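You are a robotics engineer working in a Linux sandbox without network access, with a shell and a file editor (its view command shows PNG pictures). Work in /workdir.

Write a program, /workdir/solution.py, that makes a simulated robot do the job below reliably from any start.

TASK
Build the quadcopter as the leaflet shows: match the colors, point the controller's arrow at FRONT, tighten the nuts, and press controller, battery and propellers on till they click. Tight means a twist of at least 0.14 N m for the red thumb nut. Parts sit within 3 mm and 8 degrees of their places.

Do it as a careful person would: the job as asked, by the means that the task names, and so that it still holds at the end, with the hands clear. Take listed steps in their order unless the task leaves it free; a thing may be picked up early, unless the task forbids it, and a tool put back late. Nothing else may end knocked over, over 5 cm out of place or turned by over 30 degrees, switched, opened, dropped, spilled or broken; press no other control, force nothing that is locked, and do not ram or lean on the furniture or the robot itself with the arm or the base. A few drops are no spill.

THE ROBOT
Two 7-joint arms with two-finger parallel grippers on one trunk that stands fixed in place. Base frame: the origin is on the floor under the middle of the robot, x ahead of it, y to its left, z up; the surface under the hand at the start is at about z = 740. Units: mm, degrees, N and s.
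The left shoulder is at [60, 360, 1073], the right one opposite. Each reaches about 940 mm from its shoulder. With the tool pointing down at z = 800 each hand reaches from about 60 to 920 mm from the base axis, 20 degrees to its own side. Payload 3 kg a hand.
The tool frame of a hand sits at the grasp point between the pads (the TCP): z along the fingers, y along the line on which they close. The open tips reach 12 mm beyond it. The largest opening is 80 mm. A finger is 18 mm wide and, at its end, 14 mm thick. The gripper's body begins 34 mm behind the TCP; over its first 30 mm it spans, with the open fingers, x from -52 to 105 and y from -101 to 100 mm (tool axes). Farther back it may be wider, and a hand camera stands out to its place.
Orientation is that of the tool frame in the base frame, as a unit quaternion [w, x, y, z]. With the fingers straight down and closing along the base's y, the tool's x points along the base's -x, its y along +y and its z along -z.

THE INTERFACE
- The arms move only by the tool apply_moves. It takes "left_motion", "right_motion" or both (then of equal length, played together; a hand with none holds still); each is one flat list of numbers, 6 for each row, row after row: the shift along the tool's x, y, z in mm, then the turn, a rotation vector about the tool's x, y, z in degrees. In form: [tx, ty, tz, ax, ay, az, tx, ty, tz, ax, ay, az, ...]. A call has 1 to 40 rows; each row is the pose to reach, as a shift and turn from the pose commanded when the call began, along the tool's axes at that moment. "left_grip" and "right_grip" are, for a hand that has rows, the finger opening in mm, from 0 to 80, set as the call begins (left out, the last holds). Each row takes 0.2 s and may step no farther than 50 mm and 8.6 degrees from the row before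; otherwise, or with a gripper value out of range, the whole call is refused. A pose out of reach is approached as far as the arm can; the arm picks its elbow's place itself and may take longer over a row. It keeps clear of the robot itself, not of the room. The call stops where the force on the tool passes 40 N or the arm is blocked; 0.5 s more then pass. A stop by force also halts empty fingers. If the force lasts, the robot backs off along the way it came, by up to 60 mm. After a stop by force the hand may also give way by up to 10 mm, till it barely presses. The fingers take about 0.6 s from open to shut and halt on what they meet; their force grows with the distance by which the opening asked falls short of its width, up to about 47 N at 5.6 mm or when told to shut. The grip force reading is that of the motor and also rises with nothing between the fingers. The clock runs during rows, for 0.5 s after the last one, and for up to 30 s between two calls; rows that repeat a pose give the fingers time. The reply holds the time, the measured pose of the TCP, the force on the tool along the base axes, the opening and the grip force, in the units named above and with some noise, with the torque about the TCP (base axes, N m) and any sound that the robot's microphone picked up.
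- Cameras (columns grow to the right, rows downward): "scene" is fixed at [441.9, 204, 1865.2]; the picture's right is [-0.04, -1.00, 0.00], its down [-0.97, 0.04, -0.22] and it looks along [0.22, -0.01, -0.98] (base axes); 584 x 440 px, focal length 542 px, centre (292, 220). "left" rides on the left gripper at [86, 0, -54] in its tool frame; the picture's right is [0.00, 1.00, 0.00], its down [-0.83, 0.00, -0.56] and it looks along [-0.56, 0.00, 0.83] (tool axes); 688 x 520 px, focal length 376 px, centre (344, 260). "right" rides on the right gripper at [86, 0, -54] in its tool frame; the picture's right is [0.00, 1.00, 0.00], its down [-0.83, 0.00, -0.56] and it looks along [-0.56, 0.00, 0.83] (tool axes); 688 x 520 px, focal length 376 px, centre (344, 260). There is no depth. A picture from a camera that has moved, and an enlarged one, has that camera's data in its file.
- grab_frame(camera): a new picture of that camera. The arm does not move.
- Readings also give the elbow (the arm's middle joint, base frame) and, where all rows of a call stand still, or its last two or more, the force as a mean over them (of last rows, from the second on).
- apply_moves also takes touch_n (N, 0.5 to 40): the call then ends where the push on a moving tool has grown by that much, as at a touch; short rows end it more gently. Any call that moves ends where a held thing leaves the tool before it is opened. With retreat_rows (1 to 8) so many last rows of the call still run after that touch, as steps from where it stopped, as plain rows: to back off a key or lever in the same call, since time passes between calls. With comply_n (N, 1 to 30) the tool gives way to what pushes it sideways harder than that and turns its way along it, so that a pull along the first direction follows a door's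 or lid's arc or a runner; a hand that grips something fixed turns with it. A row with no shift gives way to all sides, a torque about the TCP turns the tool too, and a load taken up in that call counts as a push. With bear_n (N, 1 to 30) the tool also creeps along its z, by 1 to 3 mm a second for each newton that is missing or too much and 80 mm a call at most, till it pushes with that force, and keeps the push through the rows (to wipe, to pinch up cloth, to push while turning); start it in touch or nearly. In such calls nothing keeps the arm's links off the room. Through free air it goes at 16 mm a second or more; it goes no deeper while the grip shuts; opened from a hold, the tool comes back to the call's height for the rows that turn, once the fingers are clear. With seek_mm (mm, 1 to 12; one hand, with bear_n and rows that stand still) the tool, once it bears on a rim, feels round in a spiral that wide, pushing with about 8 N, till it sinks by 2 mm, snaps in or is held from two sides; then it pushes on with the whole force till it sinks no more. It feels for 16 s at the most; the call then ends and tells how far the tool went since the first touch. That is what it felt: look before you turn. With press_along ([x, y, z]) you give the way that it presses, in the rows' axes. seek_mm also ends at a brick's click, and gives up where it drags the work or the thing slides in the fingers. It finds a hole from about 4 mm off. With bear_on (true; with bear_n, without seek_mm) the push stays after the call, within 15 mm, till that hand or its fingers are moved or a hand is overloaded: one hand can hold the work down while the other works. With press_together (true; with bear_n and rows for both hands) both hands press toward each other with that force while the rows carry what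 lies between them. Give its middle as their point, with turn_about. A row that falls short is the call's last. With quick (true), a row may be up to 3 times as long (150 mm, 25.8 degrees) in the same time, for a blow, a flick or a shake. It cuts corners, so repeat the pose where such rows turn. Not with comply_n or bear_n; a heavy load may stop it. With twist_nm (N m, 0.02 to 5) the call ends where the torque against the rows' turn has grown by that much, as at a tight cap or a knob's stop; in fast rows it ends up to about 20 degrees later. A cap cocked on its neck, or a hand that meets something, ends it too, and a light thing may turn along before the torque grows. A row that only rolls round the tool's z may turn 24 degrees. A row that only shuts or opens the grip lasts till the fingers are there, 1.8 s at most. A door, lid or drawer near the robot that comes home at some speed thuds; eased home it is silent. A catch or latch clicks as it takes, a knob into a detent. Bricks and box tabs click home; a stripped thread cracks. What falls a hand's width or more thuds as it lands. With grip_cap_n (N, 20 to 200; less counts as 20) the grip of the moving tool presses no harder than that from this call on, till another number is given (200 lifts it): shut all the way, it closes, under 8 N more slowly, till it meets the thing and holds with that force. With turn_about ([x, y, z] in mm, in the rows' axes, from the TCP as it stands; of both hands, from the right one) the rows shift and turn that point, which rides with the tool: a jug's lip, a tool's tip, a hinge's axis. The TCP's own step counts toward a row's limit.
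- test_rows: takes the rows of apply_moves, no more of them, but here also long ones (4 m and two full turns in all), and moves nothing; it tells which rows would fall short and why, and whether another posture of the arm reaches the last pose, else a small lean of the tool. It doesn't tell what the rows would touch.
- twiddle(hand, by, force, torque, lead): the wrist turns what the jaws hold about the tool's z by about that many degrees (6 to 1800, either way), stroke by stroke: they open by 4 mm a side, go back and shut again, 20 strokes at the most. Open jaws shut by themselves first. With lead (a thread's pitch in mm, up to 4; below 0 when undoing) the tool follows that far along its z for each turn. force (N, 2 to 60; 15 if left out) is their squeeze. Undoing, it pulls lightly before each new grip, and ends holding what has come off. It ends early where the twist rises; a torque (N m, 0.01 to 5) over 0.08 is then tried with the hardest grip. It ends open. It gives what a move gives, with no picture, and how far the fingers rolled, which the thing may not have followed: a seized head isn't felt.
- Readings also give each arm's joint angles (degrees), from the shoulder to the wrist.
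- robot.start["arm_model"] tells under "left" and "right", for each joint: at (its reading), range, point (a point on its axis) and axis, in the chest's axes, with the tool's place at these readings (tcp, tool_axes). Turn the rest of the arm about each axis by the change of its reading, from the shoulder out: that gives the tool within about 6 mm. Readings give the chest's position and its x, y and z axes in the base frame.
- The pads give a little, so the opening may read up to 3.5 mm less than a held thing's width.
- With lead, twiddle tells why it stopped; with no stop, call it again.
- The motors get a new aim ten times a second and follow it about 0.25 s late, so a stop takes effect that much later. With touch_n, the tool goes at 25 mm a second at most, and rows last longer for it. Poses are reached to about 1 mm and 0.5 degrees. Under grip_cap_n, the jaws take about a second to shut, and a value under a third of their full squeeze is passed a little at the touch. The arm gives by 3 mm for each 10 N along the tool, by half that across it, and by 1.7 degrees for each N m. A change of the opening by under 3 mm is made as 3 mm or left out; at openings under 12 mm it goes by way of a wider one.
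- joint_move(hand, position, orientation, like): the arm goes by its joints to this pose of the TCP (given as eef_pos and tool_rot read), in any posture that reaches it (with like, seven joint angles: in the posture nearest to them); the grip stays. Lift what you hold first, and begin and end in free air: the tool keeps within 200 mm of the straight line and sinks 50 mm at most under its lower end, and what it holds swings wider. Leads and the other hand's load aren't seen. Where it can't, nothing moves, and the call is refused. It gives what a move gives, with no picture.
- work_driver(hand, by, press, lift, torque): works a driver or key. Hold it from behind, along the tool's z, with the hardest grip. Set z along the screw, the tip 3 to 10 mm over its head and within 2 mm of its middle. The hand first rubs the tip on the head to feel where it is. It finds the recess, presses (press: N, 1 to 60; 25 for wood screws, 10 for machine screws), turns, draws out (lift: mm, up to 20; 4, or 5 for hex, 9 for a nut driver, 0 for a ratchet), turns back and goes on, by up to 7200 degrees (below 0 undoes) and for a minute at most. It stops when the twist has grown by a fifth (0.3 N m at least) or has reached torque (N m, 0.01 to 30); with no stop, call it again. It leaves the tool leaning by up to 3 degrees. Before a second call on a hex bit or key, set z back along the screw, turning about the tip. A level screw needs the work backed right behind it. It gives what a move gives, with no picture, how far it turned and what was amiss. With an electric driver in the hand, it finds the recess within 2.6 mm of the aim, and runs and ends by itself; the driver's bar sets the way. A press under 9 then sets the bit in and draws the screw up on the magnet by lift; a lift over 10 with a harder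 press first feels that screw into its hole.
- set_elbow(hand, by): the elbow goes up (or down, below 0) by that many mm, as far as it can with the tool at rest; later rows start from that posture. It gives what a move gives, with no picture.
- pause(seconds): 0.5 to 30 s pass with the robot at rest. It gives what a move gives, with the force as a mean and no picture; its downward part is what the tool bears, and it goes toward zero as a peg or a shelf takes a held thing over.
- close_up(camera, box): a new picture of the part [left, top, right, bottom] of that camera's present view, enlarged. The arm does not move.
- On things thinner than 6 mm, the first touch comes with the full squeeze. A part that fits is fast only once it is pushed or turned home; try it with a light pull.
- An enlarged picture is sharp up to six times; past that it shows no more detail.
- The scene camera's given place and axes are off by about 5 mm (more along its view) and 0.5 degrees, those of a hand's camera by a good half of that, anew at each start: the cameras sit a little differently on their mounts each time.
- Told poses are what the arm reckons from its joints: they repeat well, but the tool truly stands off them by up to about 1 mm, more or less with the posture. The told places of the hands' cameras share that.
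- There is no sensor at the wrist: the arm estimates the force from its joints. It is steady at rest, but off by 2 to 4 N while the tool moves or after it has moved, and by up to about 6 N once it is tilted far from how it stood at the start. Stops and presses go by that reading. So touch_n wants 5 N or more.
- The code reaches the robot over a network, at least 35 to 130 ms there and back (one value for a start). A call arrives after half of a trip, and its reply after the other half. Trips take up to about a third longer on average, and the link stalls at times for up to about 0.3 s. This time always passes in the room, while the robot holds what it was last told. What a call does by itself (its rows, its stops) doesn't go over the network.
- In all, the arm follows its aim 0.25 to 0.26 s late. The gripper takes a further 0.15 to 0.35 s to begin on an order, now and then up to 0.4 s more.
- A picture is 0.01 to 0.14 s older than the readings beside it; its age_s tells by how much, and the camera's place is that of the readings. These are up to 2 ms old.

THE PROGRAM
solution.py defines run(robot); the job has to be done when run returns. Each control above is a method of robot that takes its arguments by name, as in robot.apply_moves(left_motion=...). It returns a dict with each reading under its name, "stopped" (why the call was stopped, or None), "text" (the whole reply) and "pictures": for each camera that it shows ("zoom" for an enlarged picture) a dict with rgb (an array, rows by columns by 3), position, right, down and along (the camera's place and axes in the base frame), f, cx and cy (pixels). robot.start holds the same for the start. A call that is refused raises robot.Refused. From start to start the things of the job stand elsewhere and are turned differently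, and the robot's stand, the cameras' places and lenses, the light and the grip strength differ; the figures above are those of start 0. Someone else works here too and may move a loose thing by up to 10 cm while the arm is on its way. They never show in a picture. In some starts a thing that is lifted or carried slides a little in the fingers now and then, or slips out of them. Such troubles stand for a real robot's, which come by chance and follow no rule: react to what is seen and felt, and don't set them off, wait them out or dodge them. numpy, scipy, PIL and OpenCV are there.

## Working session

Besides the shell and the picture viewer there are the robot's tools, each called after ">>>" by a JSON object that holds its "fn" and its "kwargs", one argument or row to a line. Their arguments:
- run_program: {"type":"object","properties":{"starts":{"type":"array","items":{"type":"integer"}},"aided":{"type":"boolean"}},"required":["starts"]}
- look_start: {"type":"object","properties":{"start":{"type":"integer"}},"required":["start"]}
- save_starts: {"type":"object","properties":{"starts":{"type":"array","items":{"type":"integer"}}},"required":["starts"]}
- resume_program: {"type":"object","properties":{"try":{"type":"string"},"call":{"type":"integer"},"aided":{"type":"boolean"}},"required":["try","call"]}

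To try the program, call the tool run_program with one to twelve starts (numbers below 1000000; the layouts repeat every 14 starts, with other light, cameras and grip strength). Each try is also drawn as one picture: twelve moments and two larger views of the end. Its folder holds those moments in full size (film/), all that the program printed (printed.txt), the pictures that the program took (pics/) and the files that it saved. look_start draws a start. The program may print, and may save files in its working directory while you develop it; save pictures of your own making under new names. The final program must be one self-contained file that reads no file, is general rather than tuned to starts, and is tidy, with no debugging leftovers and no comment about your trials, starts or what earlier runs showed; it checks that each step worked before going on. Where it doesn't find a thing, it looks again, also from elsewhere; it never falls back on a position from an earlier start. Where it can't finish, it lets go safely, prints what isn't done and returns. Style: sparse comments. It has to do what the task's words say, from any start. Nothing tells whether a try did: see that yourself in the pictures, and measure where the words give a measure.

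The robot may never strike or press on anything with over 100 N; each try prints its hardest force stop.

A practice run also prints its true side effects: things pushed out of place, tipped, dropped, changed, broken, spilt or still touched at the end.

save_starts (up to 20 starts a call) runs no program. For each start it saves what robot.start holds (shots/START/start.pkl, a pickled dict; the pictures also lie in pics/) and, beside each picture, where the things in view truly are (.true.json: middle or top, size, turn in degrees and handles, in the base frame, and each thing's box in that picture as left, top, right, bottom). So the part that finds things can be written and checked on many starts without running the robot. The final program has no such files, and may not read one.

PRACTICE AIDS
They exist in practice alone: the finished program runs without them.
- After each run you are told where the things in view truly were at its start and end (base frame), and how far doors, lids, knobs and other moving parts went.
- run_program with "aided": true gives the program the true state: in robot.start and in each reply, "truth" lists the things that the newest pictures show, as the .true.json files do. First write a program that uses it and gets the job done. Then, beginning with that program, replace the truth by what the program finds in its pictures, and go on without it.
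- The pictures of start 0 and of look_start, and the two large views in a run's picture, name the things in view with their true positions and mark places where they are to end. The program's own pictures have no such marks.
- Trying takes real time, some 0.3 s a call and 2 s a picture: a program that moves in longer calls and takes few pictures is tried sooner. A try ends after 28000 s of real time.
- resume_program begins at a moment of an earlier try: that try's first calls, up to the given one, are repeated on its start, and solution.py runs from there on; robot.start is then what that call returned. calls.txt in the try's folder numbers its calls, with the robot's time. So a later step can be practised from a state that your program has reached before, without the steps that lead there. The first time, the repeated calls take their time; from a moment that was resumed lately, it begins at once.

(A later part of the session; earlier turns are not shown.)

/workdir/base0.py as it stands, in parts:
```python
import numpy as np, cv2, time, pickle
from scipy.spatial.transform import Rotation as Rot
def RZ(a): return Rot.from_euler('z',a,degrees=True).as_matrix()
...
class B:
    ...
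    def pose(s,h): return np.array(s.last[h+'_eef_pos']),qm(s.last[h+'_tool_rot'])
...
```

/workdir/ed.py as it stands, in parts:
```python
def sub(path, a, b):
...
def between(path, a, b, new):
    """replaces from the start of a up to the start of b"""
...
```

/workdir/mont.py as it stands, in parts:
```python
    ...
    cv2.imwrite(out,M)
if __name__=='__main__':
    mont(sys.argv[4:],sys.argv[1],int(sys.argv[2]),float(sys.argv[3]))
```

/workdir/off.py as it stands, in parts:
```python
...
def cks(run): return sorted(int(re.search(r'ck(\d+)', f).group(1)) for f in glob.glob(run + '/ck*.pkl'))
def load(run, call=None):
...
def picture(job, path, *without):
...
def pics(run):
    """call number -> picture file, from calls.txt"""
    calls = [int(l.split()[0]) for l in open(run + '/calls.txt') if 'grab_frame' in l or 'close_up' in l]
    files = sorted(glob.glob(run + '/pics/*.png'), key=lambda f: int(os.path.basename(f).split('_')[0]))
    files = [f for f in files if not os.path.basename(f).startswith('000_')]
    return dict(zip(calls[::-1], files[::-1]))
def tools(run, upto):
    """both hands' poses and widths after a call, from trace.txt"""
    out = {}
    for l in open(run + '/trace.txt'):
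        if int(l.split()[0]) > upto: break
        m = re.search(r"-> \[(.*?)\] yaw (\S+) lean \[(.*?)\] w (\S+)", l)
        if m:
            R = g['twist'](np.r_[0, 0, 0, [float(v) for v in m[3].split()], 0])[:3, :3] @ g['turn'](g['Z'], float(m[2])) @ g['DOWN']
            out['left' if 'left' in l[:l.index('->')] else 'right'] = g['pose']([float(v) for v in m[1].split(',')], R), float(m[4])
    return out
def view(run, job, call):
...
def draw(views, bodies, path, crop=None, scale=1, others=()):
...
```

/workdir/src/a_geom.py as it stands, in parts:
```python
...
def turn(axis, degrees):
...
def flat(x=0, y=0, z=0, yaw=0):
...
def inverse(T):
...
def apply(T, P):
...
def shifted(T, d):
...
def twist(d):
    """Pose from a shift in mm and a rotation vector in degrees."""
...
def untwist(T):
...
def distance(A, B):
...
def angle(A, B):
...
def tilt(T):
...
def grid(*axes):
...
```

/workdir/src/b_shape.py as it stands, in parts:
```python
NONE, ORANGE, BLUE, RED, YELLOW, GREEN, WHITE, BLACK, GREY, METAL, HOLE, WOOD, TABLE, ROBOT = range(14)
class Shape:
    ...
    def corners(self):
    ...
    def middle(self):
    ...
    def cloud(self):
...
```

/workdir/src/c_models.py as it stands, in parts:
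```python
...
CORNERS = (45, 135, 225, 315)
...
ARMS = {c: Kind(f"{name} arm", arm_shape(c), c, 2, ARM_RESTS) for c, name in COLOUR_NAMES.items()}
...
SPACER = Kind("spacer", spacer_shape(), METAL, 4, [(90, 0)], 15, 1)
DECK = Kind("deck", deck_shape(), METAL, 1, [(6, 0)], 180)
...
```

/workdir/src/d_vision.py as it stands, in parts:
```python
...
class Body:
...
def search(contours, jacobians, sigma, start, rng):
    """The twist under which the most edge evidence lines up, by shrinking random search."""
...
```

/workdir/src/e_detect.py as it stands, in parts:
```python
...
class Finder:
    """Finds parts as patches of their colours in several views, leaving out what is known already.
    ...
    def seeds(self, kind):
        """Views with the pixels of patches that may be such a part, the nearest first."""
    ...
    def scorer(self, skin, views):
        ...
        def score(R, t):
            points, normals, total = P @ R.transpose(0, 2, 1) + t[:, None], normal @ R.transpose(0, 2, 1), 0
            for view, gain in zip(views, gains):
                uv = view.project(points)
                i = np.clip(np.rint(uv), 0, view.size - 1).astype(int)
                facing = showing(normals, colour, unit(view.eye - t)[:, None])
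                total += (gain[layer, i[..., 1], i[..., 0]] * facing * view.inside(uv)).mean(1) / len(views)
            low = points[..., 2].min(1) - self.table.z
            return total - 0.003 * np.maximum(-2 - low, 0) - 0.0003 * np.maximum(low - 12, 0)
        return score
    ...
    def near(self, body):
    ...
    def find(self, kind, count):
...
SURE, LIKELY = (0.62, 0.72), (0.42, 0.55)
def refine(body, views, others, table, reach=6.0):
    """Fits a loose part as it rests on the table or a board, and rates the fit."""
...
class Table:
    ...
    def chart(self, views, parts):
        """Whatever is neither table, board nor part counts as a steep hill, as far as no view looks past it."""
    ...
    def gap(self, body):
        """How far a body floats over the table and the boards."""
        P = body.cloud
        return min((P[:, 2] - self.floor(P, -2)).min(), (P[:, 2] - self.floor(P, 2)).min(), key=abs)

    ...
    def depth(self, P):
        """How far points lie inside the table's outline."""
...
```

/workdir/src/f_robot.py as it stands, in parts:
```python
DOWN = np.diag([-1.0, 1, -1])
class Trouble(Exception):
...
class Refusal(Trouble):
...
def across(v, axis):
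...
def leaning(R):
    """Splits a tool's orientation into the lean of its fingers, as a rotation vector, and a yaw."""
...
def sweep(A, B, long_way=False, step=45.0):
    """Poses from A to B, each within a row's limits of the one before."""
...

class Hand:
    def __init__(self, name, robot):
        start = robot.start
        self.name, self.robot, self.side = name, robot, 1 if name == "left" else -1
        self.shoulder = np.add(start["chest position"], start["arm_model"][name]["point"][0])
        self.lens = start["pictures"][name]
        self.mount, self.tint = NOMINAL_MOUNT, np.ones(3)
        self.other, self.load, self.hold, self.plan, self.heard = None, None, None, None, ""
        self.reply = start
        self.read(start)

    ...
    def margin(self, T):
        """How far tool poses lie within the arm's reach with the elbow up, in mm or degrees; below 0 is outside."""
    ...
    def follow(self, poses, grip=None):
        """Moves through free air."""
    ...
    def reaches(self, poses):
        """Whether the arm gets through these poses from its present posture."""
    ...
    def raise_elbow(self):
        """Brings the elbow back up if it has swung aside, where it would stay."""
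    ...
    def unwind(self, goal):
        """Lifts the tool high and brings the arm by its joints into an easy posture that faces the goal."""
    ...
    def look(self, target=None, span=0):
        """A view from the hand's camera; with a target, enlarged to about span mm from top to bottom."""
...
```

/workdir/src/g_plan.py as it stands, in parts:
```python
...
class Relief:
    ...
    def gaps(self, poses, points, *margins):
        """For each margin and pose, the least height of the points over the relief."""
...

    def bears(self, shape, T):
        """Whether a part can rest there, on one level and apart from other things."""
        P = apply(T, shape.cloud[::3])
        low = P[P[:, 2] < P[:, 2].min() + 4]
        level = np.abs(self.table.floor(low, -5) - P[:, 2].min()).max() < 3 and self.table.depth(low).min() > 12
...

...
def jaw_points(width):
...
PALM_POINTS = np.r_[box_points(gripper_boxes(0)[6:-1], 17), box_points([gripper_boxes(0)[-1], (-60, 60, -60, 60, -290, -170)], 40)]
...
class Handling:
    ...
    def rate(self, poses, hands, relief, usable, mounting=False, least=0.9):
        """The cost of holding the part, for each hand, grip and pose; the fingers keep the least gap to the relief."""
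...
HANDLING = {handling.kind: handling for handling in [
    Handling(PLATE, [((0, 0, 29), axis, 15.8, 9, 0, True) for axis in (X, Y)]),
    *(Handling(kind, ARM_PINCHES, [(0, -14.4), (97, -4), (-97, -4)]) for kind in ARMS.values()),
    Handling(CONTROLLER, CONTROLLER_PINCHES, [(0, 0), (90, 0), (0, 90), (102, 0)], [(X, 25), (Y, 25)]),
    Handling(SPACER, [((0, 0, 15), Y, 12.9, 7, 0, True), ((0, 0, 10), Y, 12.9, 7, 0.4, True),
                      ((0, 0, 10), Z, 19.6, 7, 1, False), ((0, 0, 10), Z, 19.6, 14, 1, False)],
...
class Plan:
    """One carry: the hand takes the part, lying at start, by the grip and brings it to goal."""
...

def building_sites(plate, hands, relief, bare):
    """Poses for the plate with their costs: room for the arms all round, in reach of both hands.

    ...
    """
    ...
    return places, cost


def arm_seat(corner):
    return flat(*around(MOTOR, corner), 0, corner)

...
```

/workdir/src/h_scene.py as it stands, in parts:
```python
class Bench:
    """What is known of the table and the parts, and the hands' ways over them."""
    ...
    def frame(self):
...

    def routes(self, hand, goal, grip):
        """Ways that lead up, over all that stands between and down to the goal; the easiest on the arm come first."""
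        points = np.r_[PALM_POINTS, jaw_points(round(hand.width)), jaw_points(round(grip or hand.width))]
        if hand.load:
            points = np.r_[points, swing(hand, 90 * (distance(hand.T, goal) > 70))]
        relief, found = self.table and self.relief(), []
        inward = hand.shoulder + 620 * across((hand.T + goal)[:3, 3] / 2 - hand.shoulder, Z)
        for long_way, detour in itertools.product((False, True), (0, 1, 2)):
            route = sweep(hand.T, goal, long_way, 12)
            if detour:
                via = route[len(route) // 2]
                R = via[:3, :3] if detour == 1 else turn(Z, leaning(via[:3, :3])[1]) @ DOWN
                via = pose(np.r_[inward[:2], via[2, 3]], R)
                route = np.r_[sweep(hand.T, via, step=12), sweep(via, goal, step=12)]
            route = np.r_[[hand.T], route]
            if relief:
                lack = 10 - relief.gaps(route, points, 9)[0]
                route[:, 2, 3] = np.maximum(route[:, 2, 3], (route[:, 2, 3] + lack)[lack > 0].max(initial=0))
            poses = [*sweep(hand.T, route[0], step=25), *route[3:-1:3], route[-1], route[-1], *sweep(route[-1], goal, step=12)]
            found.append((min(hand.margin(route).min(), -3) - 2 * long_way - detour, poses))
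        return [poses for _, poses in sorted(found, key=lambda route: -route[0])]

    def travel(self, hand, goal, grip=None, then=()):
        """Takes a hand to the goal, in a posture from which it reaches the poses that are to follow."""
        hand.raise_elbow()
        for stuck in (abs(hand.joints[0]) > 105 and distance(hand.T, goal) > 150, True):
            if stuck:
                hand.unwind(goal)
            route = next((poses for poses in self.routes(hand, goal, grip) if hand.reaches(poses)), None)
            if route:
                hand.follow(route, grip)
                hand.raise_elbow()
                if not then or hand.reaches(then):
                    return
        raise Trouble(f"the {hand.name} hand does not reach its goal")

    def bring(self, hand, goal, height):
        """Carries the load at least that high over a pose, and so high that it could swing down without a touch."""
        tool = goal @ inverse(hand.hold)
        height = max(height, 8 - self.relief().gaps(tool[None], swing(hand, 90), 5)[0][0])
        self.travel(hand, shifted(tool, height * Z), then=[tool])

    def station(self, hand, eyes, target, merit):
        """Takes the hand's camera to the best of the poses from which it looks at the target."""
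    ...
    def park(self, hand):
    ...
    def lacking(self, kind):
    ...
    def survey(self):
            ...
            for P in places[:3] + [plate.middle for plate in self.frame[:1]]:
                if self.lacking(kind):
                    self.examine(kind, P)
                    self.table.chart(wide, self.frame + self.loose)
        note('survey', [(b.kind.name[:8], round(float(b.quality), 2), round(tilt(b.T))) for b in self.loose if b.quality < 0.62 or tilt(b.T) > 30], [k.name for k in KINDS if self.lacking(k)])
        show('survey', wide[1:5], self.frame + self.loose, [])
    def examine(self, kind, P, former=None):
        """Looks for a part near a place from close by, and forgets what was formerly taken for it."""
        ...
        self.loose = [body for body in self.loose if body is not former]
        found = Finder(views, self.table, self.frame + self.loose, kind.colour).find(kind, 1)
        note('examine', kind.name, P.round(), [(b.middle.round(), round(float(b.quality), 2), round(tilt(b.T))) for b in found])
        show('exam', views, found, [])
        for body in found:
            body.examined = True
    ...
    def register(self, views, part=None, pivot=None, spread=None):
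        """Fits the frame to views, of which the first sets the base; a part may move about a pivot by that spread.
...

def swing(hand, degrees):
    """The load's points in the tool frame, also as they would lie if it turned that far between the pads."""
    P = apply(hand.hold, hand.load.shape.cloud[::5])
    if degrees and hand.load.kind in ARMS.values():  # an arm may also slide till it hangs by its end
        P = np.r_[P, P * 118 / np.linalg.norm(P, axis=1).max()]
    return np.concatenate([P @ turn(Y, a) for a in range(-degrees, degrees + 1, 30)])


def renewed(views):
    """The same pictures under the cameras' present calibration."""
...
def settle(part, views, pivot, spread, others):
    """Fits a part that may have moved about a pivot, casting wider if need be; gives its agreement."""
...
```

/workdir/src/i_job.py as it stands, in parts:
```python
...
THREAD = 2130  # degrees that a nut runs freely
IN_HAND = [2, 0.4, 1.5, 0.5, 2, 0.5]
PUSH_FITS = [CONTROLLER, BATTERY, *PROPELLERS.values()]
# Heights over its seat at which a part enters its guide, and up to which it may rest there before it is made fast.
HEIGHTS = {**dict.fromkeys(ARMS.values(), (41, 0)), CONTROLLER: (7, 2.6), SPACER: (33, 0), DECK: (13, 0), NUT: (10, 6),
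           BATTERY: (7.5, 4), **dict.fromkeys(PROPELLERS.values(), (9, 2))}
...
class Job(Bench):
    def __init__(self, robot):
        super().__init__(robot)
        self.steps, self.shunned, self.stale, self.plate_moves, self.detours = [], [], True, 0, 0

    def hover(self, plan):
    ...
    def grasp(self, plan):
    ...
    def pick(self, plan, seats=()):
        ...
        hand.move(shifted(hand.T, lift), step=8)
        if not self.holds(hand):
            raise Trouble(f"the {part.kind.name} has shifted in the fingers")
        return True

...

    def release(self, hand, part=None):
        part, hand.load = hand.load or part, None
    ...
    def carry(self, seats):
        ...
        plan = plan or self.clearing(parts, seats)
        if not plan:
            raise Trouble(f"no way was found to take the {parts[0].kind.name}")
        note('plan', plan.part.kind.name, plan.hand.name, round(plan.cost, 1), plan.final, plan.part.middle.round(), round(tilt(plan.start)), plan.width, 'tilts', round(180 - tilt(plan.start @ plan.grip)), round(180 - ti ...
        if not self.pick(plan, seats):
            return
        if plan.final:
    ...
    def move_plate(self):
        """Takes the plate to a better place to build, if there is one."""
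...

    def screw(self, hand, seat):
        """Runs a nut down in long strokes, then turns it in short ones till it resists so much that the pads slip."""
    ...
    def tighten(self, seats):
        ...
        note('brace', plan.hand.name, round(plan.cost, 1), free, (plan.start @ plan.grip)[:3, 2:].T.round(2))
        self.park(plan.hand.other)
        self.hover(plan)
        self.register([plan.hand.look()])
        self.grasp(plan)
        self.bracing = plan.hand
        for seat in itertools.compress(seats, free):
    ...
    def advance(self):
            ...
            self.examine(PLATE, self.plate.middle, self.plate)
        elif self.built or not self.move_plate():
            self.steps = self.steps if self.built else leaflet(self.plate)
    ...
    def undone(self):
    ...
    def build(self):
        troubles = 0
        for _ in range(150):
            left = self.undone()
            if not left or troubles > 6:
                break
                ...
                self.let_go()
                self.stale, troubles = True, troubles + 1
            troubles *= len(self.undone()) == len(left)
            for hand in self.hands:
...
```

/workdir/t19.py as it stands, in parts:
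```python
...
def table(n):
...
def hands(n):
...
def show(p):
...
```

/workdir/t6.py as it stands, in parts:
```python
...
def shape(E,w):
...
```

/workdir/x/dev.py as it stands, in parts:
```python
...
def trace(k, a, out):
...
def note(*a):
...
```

```bash
cd /workdir && cat > t42.py <<'EOF'
"""t42.py RUN CALL KIND: re-runs the finder on a saved exam picture"""
import off, sys, re, cv2, numpy as np
g = off.g; G = type('G', (), g)
def exam_views(run, job, call):
    im = cv2.imread(f'{run}/s{call:04d}_exam.jpg')[:520, :, ::-1] / 0.95
    lines = [l for l in open(run + '/trace.txt') if int(l.split()[0]) <= call and ('close_up' in l or 'grab_frame' in l)][-2:]
    views = []
    for k, l in enumerate(lines):
        hand = job.hands['right' in l]
        for h in job.hands: h.T, h.width = off.tools(run, int(l.split()[0])).get(h.name, (h.T, h.width))
        box = eval(re.search(r"'box': (\[.*?\])", l)[1]) if 'box' in l else [0, 0, 688, 520]
        s = 688 / (box[2] - box[0]); L = hand.lens
        views.append(hand.view(dict(rgb=np.clip(im[:, 688 * k:688 * k + 688], 0, 255).astype(np.uint8), f=L['f'] * s, cx=(L['cx'] - box[0]) * s, cy=(L['cy'] - box[1]) * s)))
    return views
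if __name__ == '__main__':
    run, call, name = sys.argv[1], int(sys.argv[2]), sys.argv[3].replace('_', ' ')
    job = off.load(run, call); views = exam_views(run, job, call)
    kind = next(k for k in G.KINDS if k.name == name)
    g['note'] = lambda *a: print(*a)
    known = job.frame + [b for b in job.loose if b.kind is not kind]
    F = G.Finder(views, job.table, known, kind.colour)
    for v, uv, P in F.seeds(kind): print('seed', len(uv), P, job.table.depth(P))
    found = F.find(kind, 1)
    print([(b.middle, G.tilt(b.T), b.quality) for b in found])
    off.draw(views, found, 'v/a.png')
EOF
python3 t42.py runs/029_start106 310 blue_arm; grep -n "examine\|survey" runs/029_start106/dev.txt | sed -n 1,14p | cut -c1-200
```

```text
seed 13070 [568.99 269.89 754.62] -9.0
seed 7408 [566.48 274.58 754.62] -12.0
    blue arm [563. 270. 760.] [(0, 0.07), (27, 0.07), (78, 0.11), (94, 0.11), (119, 0.08), (108, 0.13), (96, 0.1), (150, 0.16), (21, 0.04), (150, 0.16)]
    blue arm [565. 268. 760.] [(0, 0.1), (26, 0.03), (85, 0.03), (95, 0.1), (96, 0.1), (51, 0.06), (96, 0.11), (150, 0.14), (21, 0.04), (21, 0.04), (150, 0.14)]
[]
4:[32 35s 209 c39] survey [] []
6:[41 85s 248 c41] examine plate [818. 160. 772.] [(array([818., 161., 773.]), 0.88, 0)]
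13:[66 120s 293 c45] examine plate [680.  80. 773.] [(array([679.,  79., 773.]), 0.93, 0)]
43:[151 257s 469 c72] examine orange arm [658. 646. 759.] [(array([658., 645., 759.]), 0.73, 14)]
61:[207 347s 558 c81] examine blue arm [657. 645. 759.] [(array([657., 646., 759.]), 0.78, 14)]
71:[268 473s 669 c92] examine blue arm [598. 254. 755.] []
72:[274 486s 679 c93] examine blue arm [680.  79. 773.] []
73:[274 486s 680 c93] survey [] ['blue arm']
77:[303 520s 714 c99] survey [('blue arm', 0.77, 100)] []
79:[310 537s 726 c101] examine blue arm [575. 274. 760.] []
82:[348 602s 796 c112] examine blue arm [578. 266. 755.] []
84:[359 626s 812 c114] examine blue arm [680.  79. 773.] []
85:[359 626s 816 c115] survey [] ['blue arm']
89:[400 714s 889 c125] examine blue arm [598. 254. 755.] []
```

```bash
cd /workdir && cp -r src src_v6 && python3 - <<'EOF'
from ed import *
sub('e', '''        """How far a body floats over the table and the boards."""
        P = body.cloud
''', '''        """How far a body floats over the table and the boards; what sticks out past the edge may sink."""
        P = body.cloud[self.depth(body.cloud) >= min(0, self.depth(body.cloud).max())]
''')
sub('e', '''            low = points[..., 2].min(1) - self.table.z
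''', '''            low = (points[..., 2] + 20 * (self.table.depth(points) < 0)).min(1) - self.table.z
''')
EOF
python3 t42.py runs/029_start106 310 blue_arm;  python3 t42.py runs/029_start106 268 blue_arm; python3 t42.py runs/029_start106 348 blue_arm; grep -i "blue\|arm" runs/029_start106/printed.txt | tail -5
```

```text
seed 13070 [568.99 269.89 754.62] -9.0
seed 7408 [566.48 274.58 754.62] -12.0
    blue arm [569. 276. 748.] [(0, 0.07), (22, 0.07), (72, 0.16), (97, 0.77), (123, 0.08), (97, 0.77), (97, 0.77), (150, 0.2), (21, 0.07), (28, 0.04), (97, 0.77)]
[(array([569.4 , 276.43, 748.08]), 96.57195805433207, np.float64(0.7745936666416543))]
seed 9244 [565.83 275.22 754.62] -12.0
seed 14301 [569.1  269.9  754.62] -9.0
    blue arm [569. 276. 748.] [(0, 0.08), (23, 0.15), (84, 0.39), (96, 0.77), (128, 0.09), (96, 0.77), (71, 0.1), (96, 0.77), (142, 0.14), (96, 0.77)]
[(array([569.37, 276.45, 748.07]), 96.27281073744896, np.float64(0.7701336663012913))]
seed 8153 [565.69 275.15 754.62] -12.0
seed 13966 [567.72 271.03 754.62] -9.0
    blue arm [569. 277. 748.] [(0, 0.09), (18, 0.05), (85, 0.09), (96, 0.76), (107, 0.08), (97, 0.64), (96, 0.76), (156, 0.09), (0, 0.08), (22, 0.04), (96, 0.76)]
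[(array([569.  , 276.63, 748.06]), 96.34514180382887, np.float64(0.7588693325384905))]
Trouble: no blue arm was found
Trouble: no blue arm was found
Trouble: no blue arm was found
Trouble: no blue arm was found
Not done: blue arm, controller, spacer, spacer, spacer, spacer, deck, nut, nut, nut, nut, battery, blue propeller, orange propeller, blue propeller, orange propeller
```

```bash
cd /workdir && python3 - <<'EOF'
from ed import *
# low carry
between('h', '''    def routes(self, hand, goal, grip):''', '''    def station(''', '''    def routes(self, hand, goal, grip):
        """Ways that lead over all that stands between the hand and the goal; the easiest on the arm come first.

        A load is carried slowly and low, so that it neither falls nor rolls far if it slips out.
        """
        points = np.r_[PALM_POINTS, jaw_points(round(hand.width)), jaw_points(round(grip or hand.width))]
        if hand.load:
            points = np.r_[points, swing(hand, 20 * (distance(hand.T, goal) > 70))]
        relief, found = self.table and self.relief(), []
        inward = hand.shoulder + 620 * across((hand.T + goal)[:3, 3] / 2 - hand.shoulder, Z)
        for long_way, detour in itertools.product((False, True), (0, 1, 2)):
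            route = sweep(hand.T, goal, long_way, 12)
            if detour:
                via = route[len(route) // 2]
                R = via[:3, :3] if detour == 1 else turn(Z, leaning(via[:3, :3])[1]) @ DOWN
                via = pose(np.r_[inward[:2], via[2, 3]], R)
                route = np.r_[sweep(hand.T, via, step=12), sweep(via, goal, step=12)]
            route = np.r_[[hand.T], route]
            if relief:
                route[:, 2, 3] = relief.flight(route, points, low=bool(hand.load))
            step = 20 if hand.load else 37
            poses = [*sweep(hand.T, route[0], step=step / 1.5), *thinned(route, step), route[-1], *sweep(route[-1], goal, step=12)]
            found.append((min(hand.margin(route).min(), -3) - 2 * long_way - detour, poses))
        return [poses for _, poses in sorted(found, key=lambda route: -route[0])]

    def travel(self, hand, goal, grip=None, then=()):
        """Takes a hand to the goal, in a posture from which it reaches the poses that are to follow."""
        hand.raise_elbow()
        for stuck in (abs(hand.joints[0]) > 105 and distance(hand.T, goal) > 150, True):
            if stuck:
                hand.unwind(goal)
            route = next((poses for poses in self.routes(hand, goal, grip) if hand.reaches(poses)), None)
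            if route:
                while hand.load and hand.load.kind in ARMS.values() and not hand.askew and len(route) > 9:
                    hand.follow(route[:5])
                    route = route[5:]
                    self.check_hold(hand)  # an arm that swung down would sweep the table
                hand.follow(route, grip)
                hand.raise_elbow()
                if not then or hand.reaches(then):
                    return
        raise Refusal(f"the {hand.name} hand does not reach its goal")

    def holds(self, hand):
        """Looks how the load sits in the fingers; whether that is much as it should."""
        part, views = hand.load, [hand.look()]
        quality = settle(part, views, hand.T @ pose(6 * Z), IN_HAND, self.near(part))
        note('  holds', round(quality, 2), untwist(inverse(hand.hold) @ inverse(hand.T) @ part.T).round(1))
        show('holds', views, [part], self.near(part)) if quality < 0.55 or distance(hand.T @ hand.hold, part.T) > 2 else 0
        if quality > 0.4:
            hand.hold = inverse(hand.T) @ part.T
        part.T, hand.askew = hand.T @ hand.hold, quality < 0.25
        return not hand.askew

    def check_hold(self, hand):
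        if not self.holds(hand):
            raise Trouble(f"the {hand.load.kind.name} has shifted in the fingers")

    def bring(self, hand, goal, height):
        """Carries the load at least that high over a pose."""
        tool = goal @ inverse(hand.hold)
        height = max(height, 8 - self.relief().gaps(tool[None], swing(hand, 0), 5)[0][0])
        self.travel(hand, shifted(tool, height * Z), then=[tool])

''')
between('h', '''def swing(hand, degrees):''', '''def renewed(''', '''def swing(hand, degrees):
    """The load's points in the tool frame, also as they would lie if it turned that far between the pads."""
    P = apply(hand.hold, hand.load.shape.cloud[::5])
    if hand.askew and hand.load.kind in ARMS.values():  # it may have slid till it hangs by its end
        P = np.r_[P, P * 122 / np.linalg.norm(P, axis=1).max()]
    return np.concatenate([P @ turn(Y, a) for a in (range(-90, 91, 30) if hand.askew else {-degrees, 0, degrees})])


''')
sub('h', '''class Bench:''', '''IN_HAND = [2, 0.4, 1.5, 0.5, 2, 0.5]


class Bench:''')
sub('i', '''IN_HAND = [2, 0.4, 1.5, 0.5, 2, 0.5]
''', '')
between('i', '''        if not self.holds(hand):
            raise Trouble(f"the {part.kind.name} has shifted in the fingers")
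        return True''', '''    def release(''', '''        self.check_hold(hand)
        return True

''')
sub('f', '''        self.other, self.load, self.hold, self.plan, self.heard = None, None, None, None, ""
''', '''        self.other, self.load, self.hold, self.plan, self.askew, self.heard = None, None, None, None, False, ""
''')
sub('f', '''class Hand:''', '''def thinned(poses, step):
    """As few of the poses after the first as keep each shift within the step and each turn within a row's limit."""
    kept = [poses[0]]
    for T, following in zip(poses[1:], poses[2:]):
        if distance(kept[-1], following) > step or angle(kept[-1], following) > 6.5:
            kept.append(T)
    return kept[1:] + [poses[-1]]


class Hand:''')
sub('g', '''    def bears(self, shape, T):''', '''    def flight(self, route, points, low):
        """Heights at which poses keep the points clear of the relief: on one level or, if low, following it."""
        z = route[:, 2, 3]
        over_table = z + (route[:, 2, :3] @ points.T).min(1) - self.table.z
        least = z + np.maximum(10 - self.gaps(route, points, 9)[0], 26 - over_table)
        if not low:
            return np.maximum(z, least[least > z].max(initial=0))
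        least[[0, -1]] = np.maximum(least, z)[[0, -1]]
        apart = np.abs(np.arange(len(z))[:, None] - np.arange(len(z)))
        return (least - 10 * np.maximum(apart - 2, 0)).max(1)

    def bears(self, shape, T):''')
sub('h', '''                if self.lacking(kind):
                    self.examine(kind, P)
                    self.table.chart(wide, self.frame + self.loose)''', '''                if self.lacking(kind):
                    with contextlib.suppress(Refusal):
                        self.examine(kind, P)
                    self.table.chart(wide, self.frame + self.loose)''')
sub('h', '''        found = Finder(views, self.table, self.frame + self.loose, kind.colour).find(kind, 1)
''', '''        found = Finder(views, self.table, self.frame + self.loose, kind.colour).find(kind, 1)
        if former and not found and refine(former, views, self.near(former), self.table) > SURE[kind is SPACER]:
            found = [former]
''')
EOF
grep -n "TROUBLE\|DROP" runs/029_start{101,110,105,104}/dev.txt | cut -c1-150 | awk -F: '{c[$1]++; if (c[$1]<=14) print}' | grep -v "slipped out of the fingers (dev)"
```

```text
runs/029_start101/dev.txt:10:[52 102s 281 c54] DROP plate [716.4  78.8 803.6]
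runs/029_start101/dev.txt:102:[349 593s 815 c114] DROP spacer [674.2 105.2 841.1]
runs/029_start101/dev.txt:113:[405 705s 930 c148] TROUBLE the spacer is not in the fingers as it should be
runs/029_start101/dev.txt:152:[521 865s 1110 c172] TROUBLE no way was found to take the spacer
runs/029_start101/dev.txt:156:[557 935s 1157 c179] TROUBLE no way was found to take the spacer
runs/029_start101/dev.txt:160:[589 987s 1205 c186] TROUBLE no way was found to take the spacer
runs/029_start101/dev.txt:165:[630 1078s 1299 c221] TROUBLE no way was found to take the spacer
runs/029_start101/dev.txt:171:[675 1186s 1408 c249] TROUBLE no way was found to take the spacer
runs/029_start101/dev.txt:176:[713 1269s 1531 c278] TROUBLE no spacer was found
runs/029_start101/dev.txt:181:[755 1358s 1653 c311] TROUBLE no spacer was found
runs/029_start110/dev.txt:23:[97 182s 394 c68] DROP blue arm [767.3 306.  888.8]
runs/029_start110/dev.txt:119:[425 813s 1061 c183] DROP orange arm [608.1 562.1 857.6]
runs/029_start110/dev.txt:141:[496 909s 1153 c192] DROP controller [643.4 242.  834.2]
runs/029_start110/dev.txt:178:[606 1067s 1294 c210] DROP spacer [708.6 226.6 822.9]
runs/029_start110/dev.txt:199:[694 1268s 1566 c283] DROP spacer [635.2 150.2 831.3]
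runs/029_start110/dev.txt:215:[796 1515s 1866 c389] TROUBLE no way was found to take the spacer
runs/029_start110/dev.txt:228:[872 1698s 2044 c464] TROUBLE the spacer is not where it was
runs/029_start110/dev.txt:262:[1018 2041s 2371 c583] TROUBLE no way was found to take the spacer
runs/029_start110/dev.txt:268:[1057 2117s 2439 c610] TROUBLE no spacer was found
runs/029_start105/dev.txt:99:[292 510s 722 c93] DROP spacer [756.1 356.  806.2]
runs/029_start105/dev.txt:112:[361 670s 884 c126] DROP spacer [688.9 154.2 827.1]
runs/029_start105/dev.txt:134:[446 805s 1024 c148] DROP spacer [615.3  41.8 842.5]
runs/029_start105/dev.txt:175:[593 1080s 1298 c213] DROP spacer [650.7 234.5 814.5]
runs/029_start105/dev.txt:215:[736 1389s 1724 c316] DROP spacer [682.  164.2 822.9]
runs/029_start105/dev.txt:283:[932 1676s 2019 c350] DROP nut [ 693.6 -404.6  805.1]
runs/029_start105/dev.txt:366:[1160 2034s 2457 c412] DROP blue propeller [742.9 -17.6 868.3]
runs/029_start104/dev.txt:24:[95 183s 332 c55] DROP blue arm [759.9 375.5 924.8]
runs/029_start104/dev.txt:48:[186 346s 487 c71] TROUBLE the orange arm slipped out of the fingers
runs/029_start104/dev.txt:105:[378 678s 808 c109] DROP orange arm [674.4 153.6 932.5]
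runs/029_start104/dev.txt:123:[456 810s 930 c127] DROP orange arm [ 647.5 -196.8  923.3]
runs/029_start104/dev.txt:161:[596 1070s 1170 c159] DROP controller [645.5 307.  835. ]
runs/029_start104/dev.txt:233:[798 1354s 1449 c186] DROP deck [642.2  70.  860.5]
runs/029_start104/dev.txt:240:[847 1441s 1552 c206] TROUBLE no way was found to take the deck
runs/029_start104/dev.txt:248:[890 1542s 1649 c228] TROUBLE no deck was found
runs/029_start104/dev.txt:268:[934 1601s 1713 c246] TROUBLE the right hand does not reach its goal
```

```bash
cd /workdir && cat > t43.py <<'EOF'
import off, cv2, numpy as np
g = off.g; G = type('G', (), g)
ims = []
for run, call in [('101', 560), ('110', 800), ('105', 1300), ('104', 850)]:
    run = 'runs/029_start' + run
    print(run, off.cks(run)[-6:])
    job = off.load(run, call)
    print([(b.kind.name, G.apply(G.inverse(job.plate.T), b.middle).round(), round(G.tilt(b.T))) for b in job.loose if np.linalg.norm(b.middle - job.plate.middle) < 190])
    off.picture(job, 'v/r.png'); ims.append(cv2.imread('v/r.png')[120:400, 100:-100])
cv2.imwrite('v/a.png', np.vstack(ims))
EOF
python3 t43.py; ls runs/029_start101 | tail -12 | tr '\n' ' '
```

```text
runs/029_start101 [41, 59, 86, 96, 114, 121]
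[('deck', array([  -5., -177.,   13.]), 0)]
runs/029_start110 [31, 39, 61, 68, 77, 84]
[]
runs/029_start105 [181, 188, 209, 217, 250, 279]
[]
runs/029_start104 [32, 41, 60, 67, 75, 82]
[('deck', array([  -4., -185.,   12.]), 0), ('orange arm', array([111., 144.,  12.]), 97)]
s0660_reg.jpg s0667_exam.jpg s0674_exam.jpg s0674_survey.jpg s0705_reg.jpg s0705_survey.jpg s0712_exam.jpg s0745_reg.jpg s0745_survey.jpg s0754_exam.jpg solution.py trace.txt 
```

View /workdir/v/a.png

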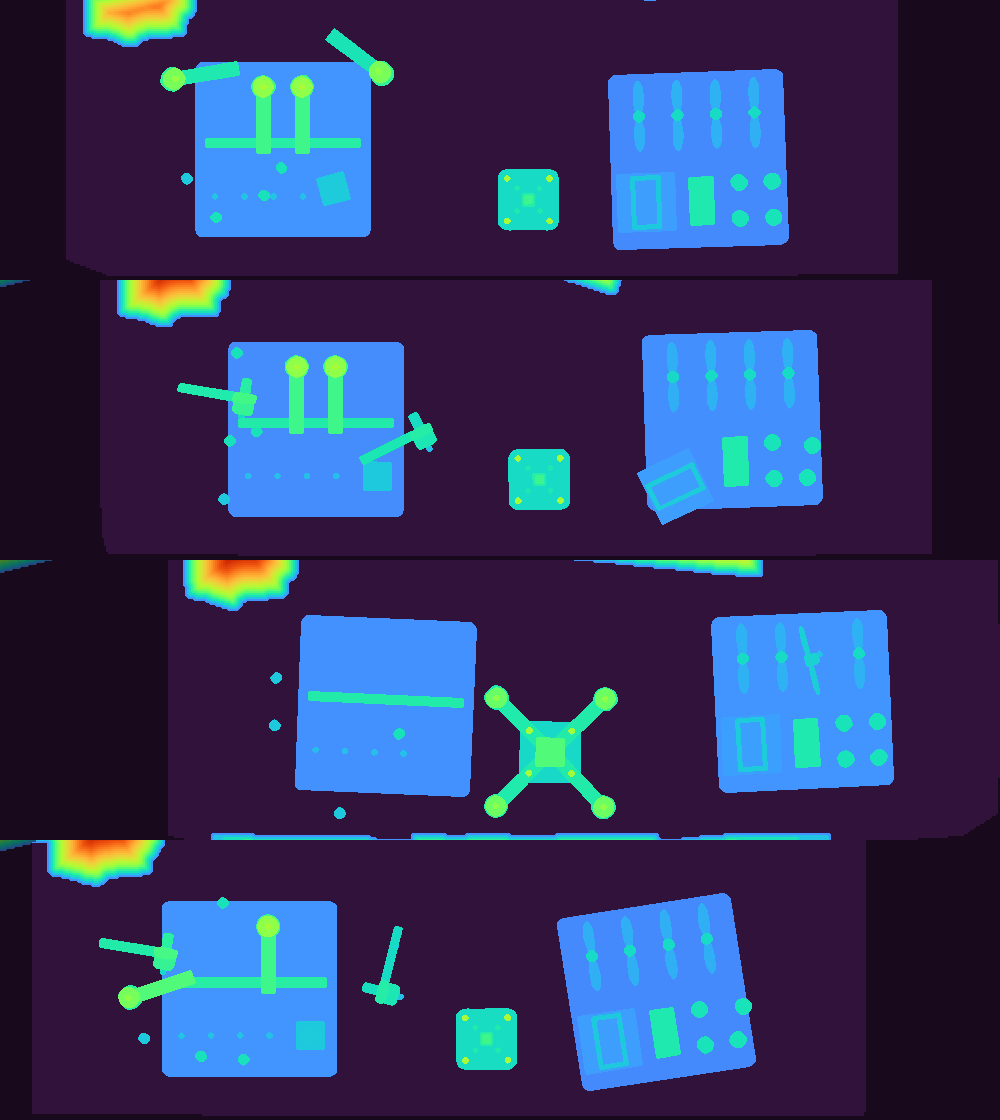

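```bash
cd /workdir && for r in 101 110 105 104; do ls runs/029_start$r/*exam.jpg | tail -7 | xargs -n1 basename | tr '\n' ' '; echo; tail -4 runs/029_start$r/dev.txt | cut -c1-170; done; grep examine runs/029_start101/dev.txt | tail -8 | cut -c1-160; grep examine runs/029_start110/dev.txt | tail -8 | cut -c1-160
```

```text
s0265_exam.jpg s0395_exam.jpg s0629_exam.jpg s0667_exam.jpg s0674_exam.jpg s0712_exam.jpg s0754_exam.jpg 
[754 1356s 1652 c311] examine spacer [1029.  233.  750.] []
[755 1358s 1653 c311] TROUBLE no spacer was found
[763 1366s 1658 c311]    said ['left hand out of reach, approached as far as the arm can: row 1']
[768 1381s 1665 c311] END mem 299
s1168_exam.jpg s1174_exam.jpg s1216_exam.jpg s1225_exam.jpg s1234_exam.jpg s1276_exam.jpg s1317_exam.jpg 
[1309 2647s 2950 c796]   loose []
[1317 2689s 2977 c798] examine spacer [685. -25. 750.] [(array([701.,  46., 750.]), 0.58, 0)]
[1318 2693s 2982 c801] TROUBLE no way was found to take the spacer
[1327 2713s 2995 c802] END mem 301
s0722_exam.jpg s0972_exam.jpg s1000_exam.jpg s1069_exam.jpg s1223_exam.jpg s1249_exam.jpg s1337_exam.jpg 
[1524 2640s 2960 c473] survey [] []
[1524 2640s 2960 c473]   loose []
[1525 2644s 2963 c473] TROUBLE no way was found to take the blue propeller
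[1536 2668s 2977 c473] END mem 341
s0497_exam.jpg s0524_exam.jpg s0549_exam.jpg s0846_exam.jpg s0889_exam.jpg s0974_exam.jpg s1017_exam.jpg 
[1060 1831s 1935 c303]    test right(row 30: the arm is stretched; short by 11.0 mm and 10.0 degrees; no clear posture reaches the last pose from here)
[1061 1831s 1935 c303]    test right(row 30: the arm is stretched; short by 11.0 mm and 16.0 degrees; no clear posture reaches the last pose from here)
[1061 1831s 1935 c303] TROUBLE the right hand does not reach its goal
[1070 1848s 1943 c303] END mem 395
[205 366s 573 c94] examine orange arm [605. 597. 759.] [(array([604., 597., 760.]), 0.74, 14)]
[265 467s 680 c104] examine orange arm [604. 141. 760.] [(array([605., 142., 760.]), 0.71, 14)]
[395 686s 915 c145] examine spacer [693.  56. 750.] [(array([681.,  66., 747.]), 0.59, 90)]
[629 1073s 1294 c218] examine spacer [671.  64. 747.] [(array([695., -74., 755.]), 0.68, 90)]
[667 1166s 1382 c242] examine spacer [646. 520. 755.] []
[674 1182s 1399 c245] examine spacer [615. -35. 755.] [(array([671.,  65., 747.]), 0.68, 90)]
[712 1267s 1531 c278] examine spacer [519. 216. 750.] []
[754 1356s 1652 c311] examine spacer [1029.  233.  750.] []
[1159 2333s 2650 c687] examine spacer [613. -51. 755.] []
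[1168 2357s 2668 c691] examine spacer [700.  39. 755.] []
[1174 2371s 2678 c693] examine spacer [673. 473. 755.] [(array([876., 489., 763.]), 0.62, 0)]
[1216 2456s 2763 c728] examine spacer [756. 469. 755.] []
[1225 2479s 2777 c731] examine spacer [717.  56. 755.] []
[1234 2497s 2792 c735] examine spacer [688. -25. 755.] [(array([598.,   5., 750.]), 0.63, 0)]
[1276 2594s 2885 c768] examine spacer [1041.  173.  746.] []
[1317 2689s 2977 c798] examine spacer [685. -25. 750.] [(array([701.,  46., 750.]), 0.58, 0)]
```

```bash
cd /workdir && python3 mont.py v/a.png 1 0.75 runs/029_start101/s0674_exam.jpg runs/029_start110/s1317_exam.jpg runs/029_start105/s1337_exam.jpg runs/029_start104/s0846_exam.jpg
```

```text
(no output)
```

View /workdir/v/a.png

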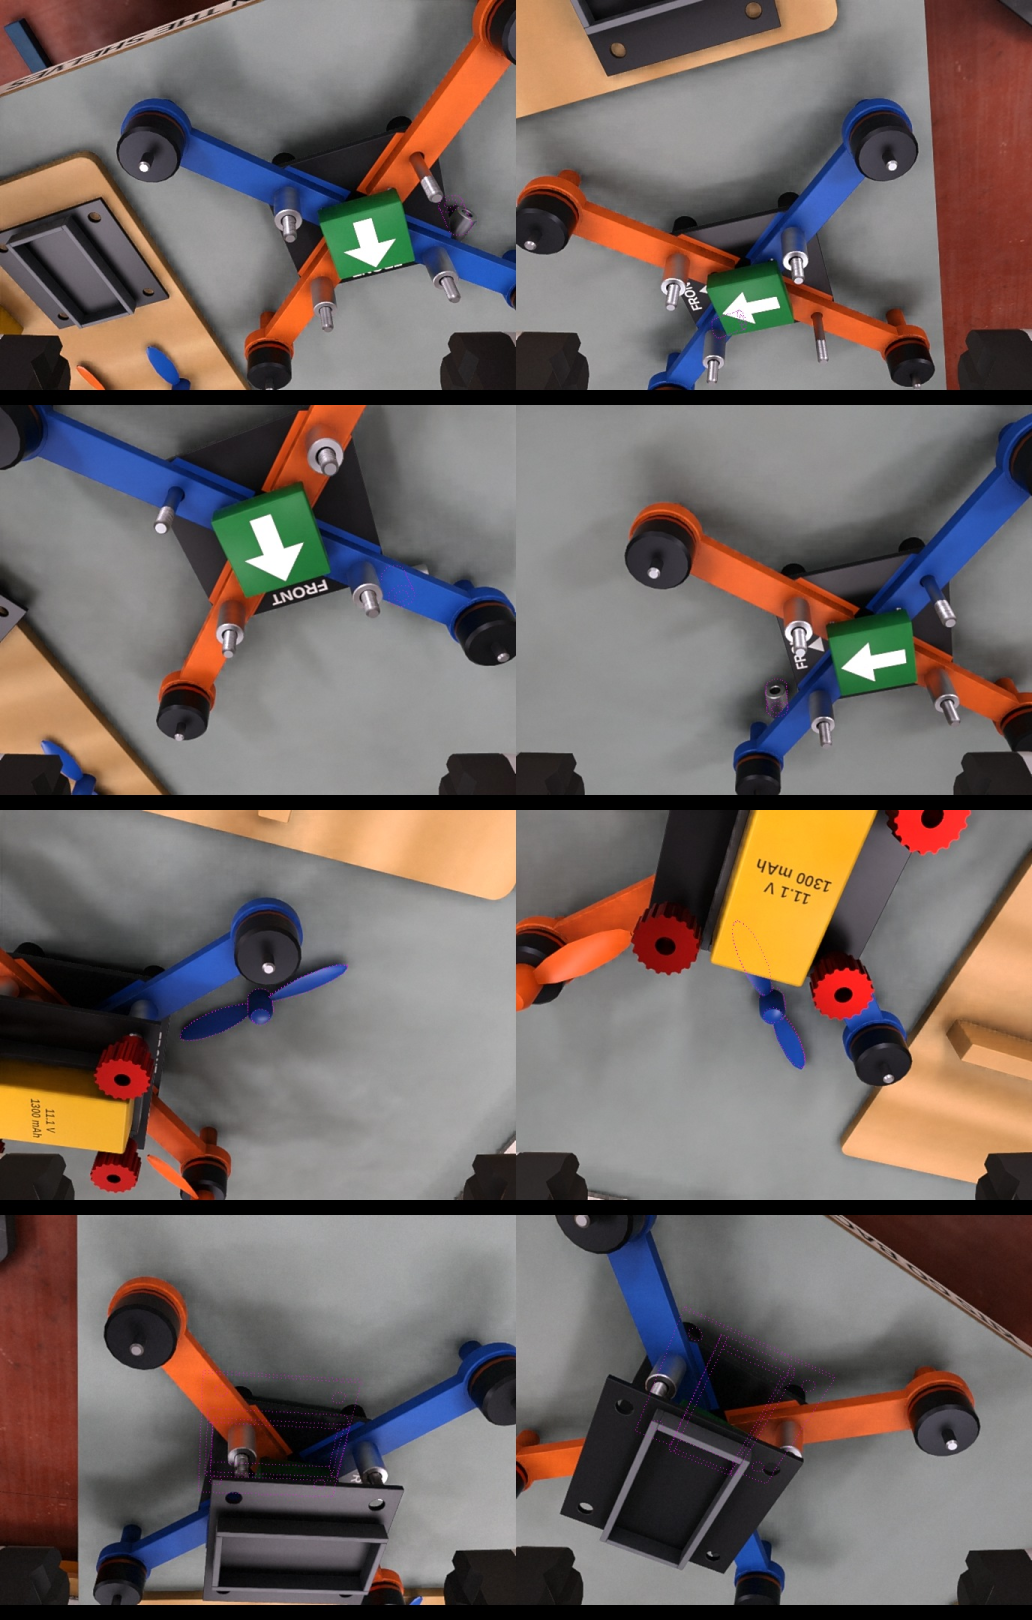

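```bash
cd /workdir && python3 - <<'EOF'
from ed import *
between('g', '''def building_sites(plate, hands, relief, bare):''', '''def arm_seat(corner):''', '''def awkwardness(places, hands, table):
    """The cost of poses for the plate, by how well the motors' feet stand on the table and in reach of both hands."""
    motors = np.array([arm_seat(a)[:3, 3] for a in CORNERS])
    feet = motors @ places[:, :3, :3].transpose(0, 2, 1) + places[:, None, :3, 3]
    far, depth = np.array([np.linalg.norm((feet - hand.shoulder)[..., :2], axis=2) for hand in hands]), table.depth(feet).min(1)
    cost = ((np.maximum(far - 770, 0) / 60) ** 2).sum((0, 2)) + (np.maximum(far.min(0) - 790, 0) / 10).sum(1)
    return np.where(depth > 14, cost + np.maximum(30 - depth, 0) / 8, np.inf)


def building_sites(plate, hands, relief, bare):
    """Poses for the plate with their costs: they are to leave room for the arms all round.

    The relief holds all the other parts; bare leaves out the arms, which will be gone.
    """
    arms = np.concatenate([apply(arm_seat(a), ARMS[BLUE].shape.corners[::3]) for a in CORNERS])
    sites = grid(np.arange(600, 800, 10), np.arange(-160, 161, 16), range(0, 90, 15))
    places = np.array([plate.T] + [flat(x, y, relief.table.z, a) for x, y, a in sites])
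    clear = np.minimum(bare.gaps(places, arms, 9)[0], relief.gaps(places, plate.shape.cloud[::9], 9)[0]) > -2
    crowded = 1.0 * (bare.gaps(places, arms * [1.15, 1.15, 1], 9)[0] < -2) + 0.7 * (relief.gaps(places, arms, 9)[0] < -2)
    return places, np.where(clear, awkwardness(places, hands, relief.table) + crowded, np.inf)


def plan_slide(frame, P, hands, reliefs, bare):
    """A grip on an arm and the tool's path by which the frame slides off some points, past all that stands round it.

    The reliefs leave out one arm each; bare leaves out the frame.
    """
    centre, span = frame[0].T, range(-140, 141, 20)
    points = apply(inverse(centre), np.concatenate([body.cloud[::7] for body in frame]))
    moves, shares = grid(span, span, (0,), (-30, 0, 30)), np.linspace(0, 1, 17)[1:]
    paths = np.array([[centre @ flat(*s * move) for s in shares] for move in moves])
    room = np.array([cKDTree(apply(T, points)[:, :2]).query(P[:, :2])[0].min() for T in paths[:, -1]])
    cost = awkwardness(paths[:, -1], hands, bare.table) + np.maximum(70 - room, 0) / 8 + np.linalg.norm(moves, axis=1) / 100
    for path in paths[np.argsort(cost)[:np.sum(cost < cost[len(moves) // 2] - 1)]]:
        if bare.gaps(path[1:], points, 5)[0].min() > -3:
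            for arm, relief in sorted(reliefs.items(), key=lambda item: item[0].T[0, 3]):
                handling, poses = HANDLING[arm.kind], path @ inverse(centre) @ arm.T
                G, width, effort, _, firm = handling.grips
                usable = firm & (width > 15)
                total = (handling.rate([arm.T], hands, relief, usable) + handling.rate(poses[-1:], hands, bare, usable))[..., 0]
                h, g = np.unravel_index((total + effort).argmin(), total.shape)
                if total[h, g] < 4:
                    return Plan(arm, arm.T, hands[h], G[g], width[g], poses[-1], False, total[h, g]), poses @ G[g]
    return None, None


''')
sub('a', '''from scipy.spatial.transform import Rotation''', '''from scipy.spatial import cKDTree
from scipy.spatial.transform import Rotation''')
sub('h', '''        if former and not found and refine(former, views, self.near(former), self.table) > SURE[kind is SPACER]:
            found = [former]
''', '''        others = [former] * bool(former)
        if kind is DECK and self.built:  # it may have dropped onto the posts
            others += [Body(kind.shape, self.plate.T @ twist([x, y, 65, 1, 0, a]), kind) for x, y, a in grid(*[(-10, 0, 10)] * 3)]
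        if not found or found[0].quality < SURE[kind is SPACER]:
            found = [body for body in others if refine(body, views, self.near(body), self.table, 12) > SURE[kind is SPACER]] or found
        found = sorted(found, key=lambda body: -body.quality)[:1]
''')
sub('i', '''        if not plan:
            raise Trouble(f"no way was found to take the {parts[0].kind.name}")
''', '''        if not plan:
            if self.slide(parts[0].cloud):
                return
            raise Trouble(f"no way was found to take the {parts[0].kind.name}")
''')
sub('i', '''    def screw(self, hand, seat):''', '''    def slide(self, P):
        """Slides the frame off some points, if that gives room there."""
        reliefs = {body: self.relief(body) for body in self.built if body.kind in ARMS.values()}
        plan, path = plan_slide(self.frame, P, self.hands, reliefs, self.relief(*self.frame))
        if plan is None or self.plate_moves > 6:
            return False
        note('slide', plan.hand.name, plan.width, round(plan.cost, 1), self.plate.middle.round(), untwist(inverse(plan.start) @ plan.goal).round(), (plan.goal - plan.start)[:3, 3].round())
        self.plate_moves, self.stale = self.plate_moves + 1, True
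        self.take_hold(plan)
        plan.hand.follow(path @ inverse(plan.start @ plan.grip) @ plan.hand.T)
        for body in self.frame:
            body.T = plan.goal @ inverse(plan.start) @ body.T
        self.release(plan.hand, plan.part)
        return True

    def take_hold(self, plan):
        """Grips the frame by an arm."""
        self.park(plan.hand.other)
        self.hover(plan)
        self.register([plan.hand.look()])
        self.grasp(plan)

    def screw(self, hand, seat):''')
sub('i', '''        self.park(plan.hand.other)
        self.hover(plan)
        self.register([plan.hand.look()])
        self.grasp(plan)
        self.bracing = plan.hand''', '''        self.take_hold(plan)
        self.bracing = plan.hand''')
sub('i', '''        elif self.built or not self.move_plate():''', '''        elif self.built and self.stuck:  # what is missing may lie under the plate
            self.stuck = False
            self.slide(self.plate.middle[None])
        elif self.built or not self.move_plate():''')
sub('i', '''                self.stale, troubles = True, troubles + 1
''', '''                self.stale, self.stuck, troubles = True, troubles == 2, troubles + 1
''')
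sub('i', '''        self.steps, self.shunned, self.stale, self.plate_moves, self.detours = [], [], True, 0, 0
''', '''        self.steps, self.shunned, self.stale, self.stuck, self.plate_moves, self.detours = [], [], True, False, 0, 0
''')
sub('i', '''        for _ in range(150):
            left = self.undone()
            if not left or troubles > 6:''', '''        for _ in range(200):
            left = self.undone()
            if not left or troubles > 7:''')
EOF
grep -n "cKDTree" src/*.py | head -3; for r in runs/02[78]_*; do echo $r $(ls $r | grep -c ck) $(ls $r | grep ck | sed 's/ck//;s/.pkl//' | sort -n | tail -1); done; sed -n 1,200p src/b_shape.py | grep -n "class Body" -A22
```

```text
src/a_geom.py:8:from scipy.spatial import cKDTree
src/g_plan.py:274:    room = np.array([cKDTree(apply(T, points)[:, :2]).query(P[:, :2])[0].min() for T in paths[:, -1]])
runs/027_start56 38 271
runs/027_start58 57 933
runs/027_start62 35 190
runs/027_start63 20 91
runs/027_start64 47 585
runs/027_start65 63 118
runs/027_start67 40 426
runs/027_start68 46 386
runs/028_start71 39 432
runs/028_start73 36 218
runs/028_start74 33 153
runs/028_start77 38 274
runs/028_start79 73 1123
runs/028_start80 39 475
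runs/028_start81 46 363
runs/028_start83 50 767
```

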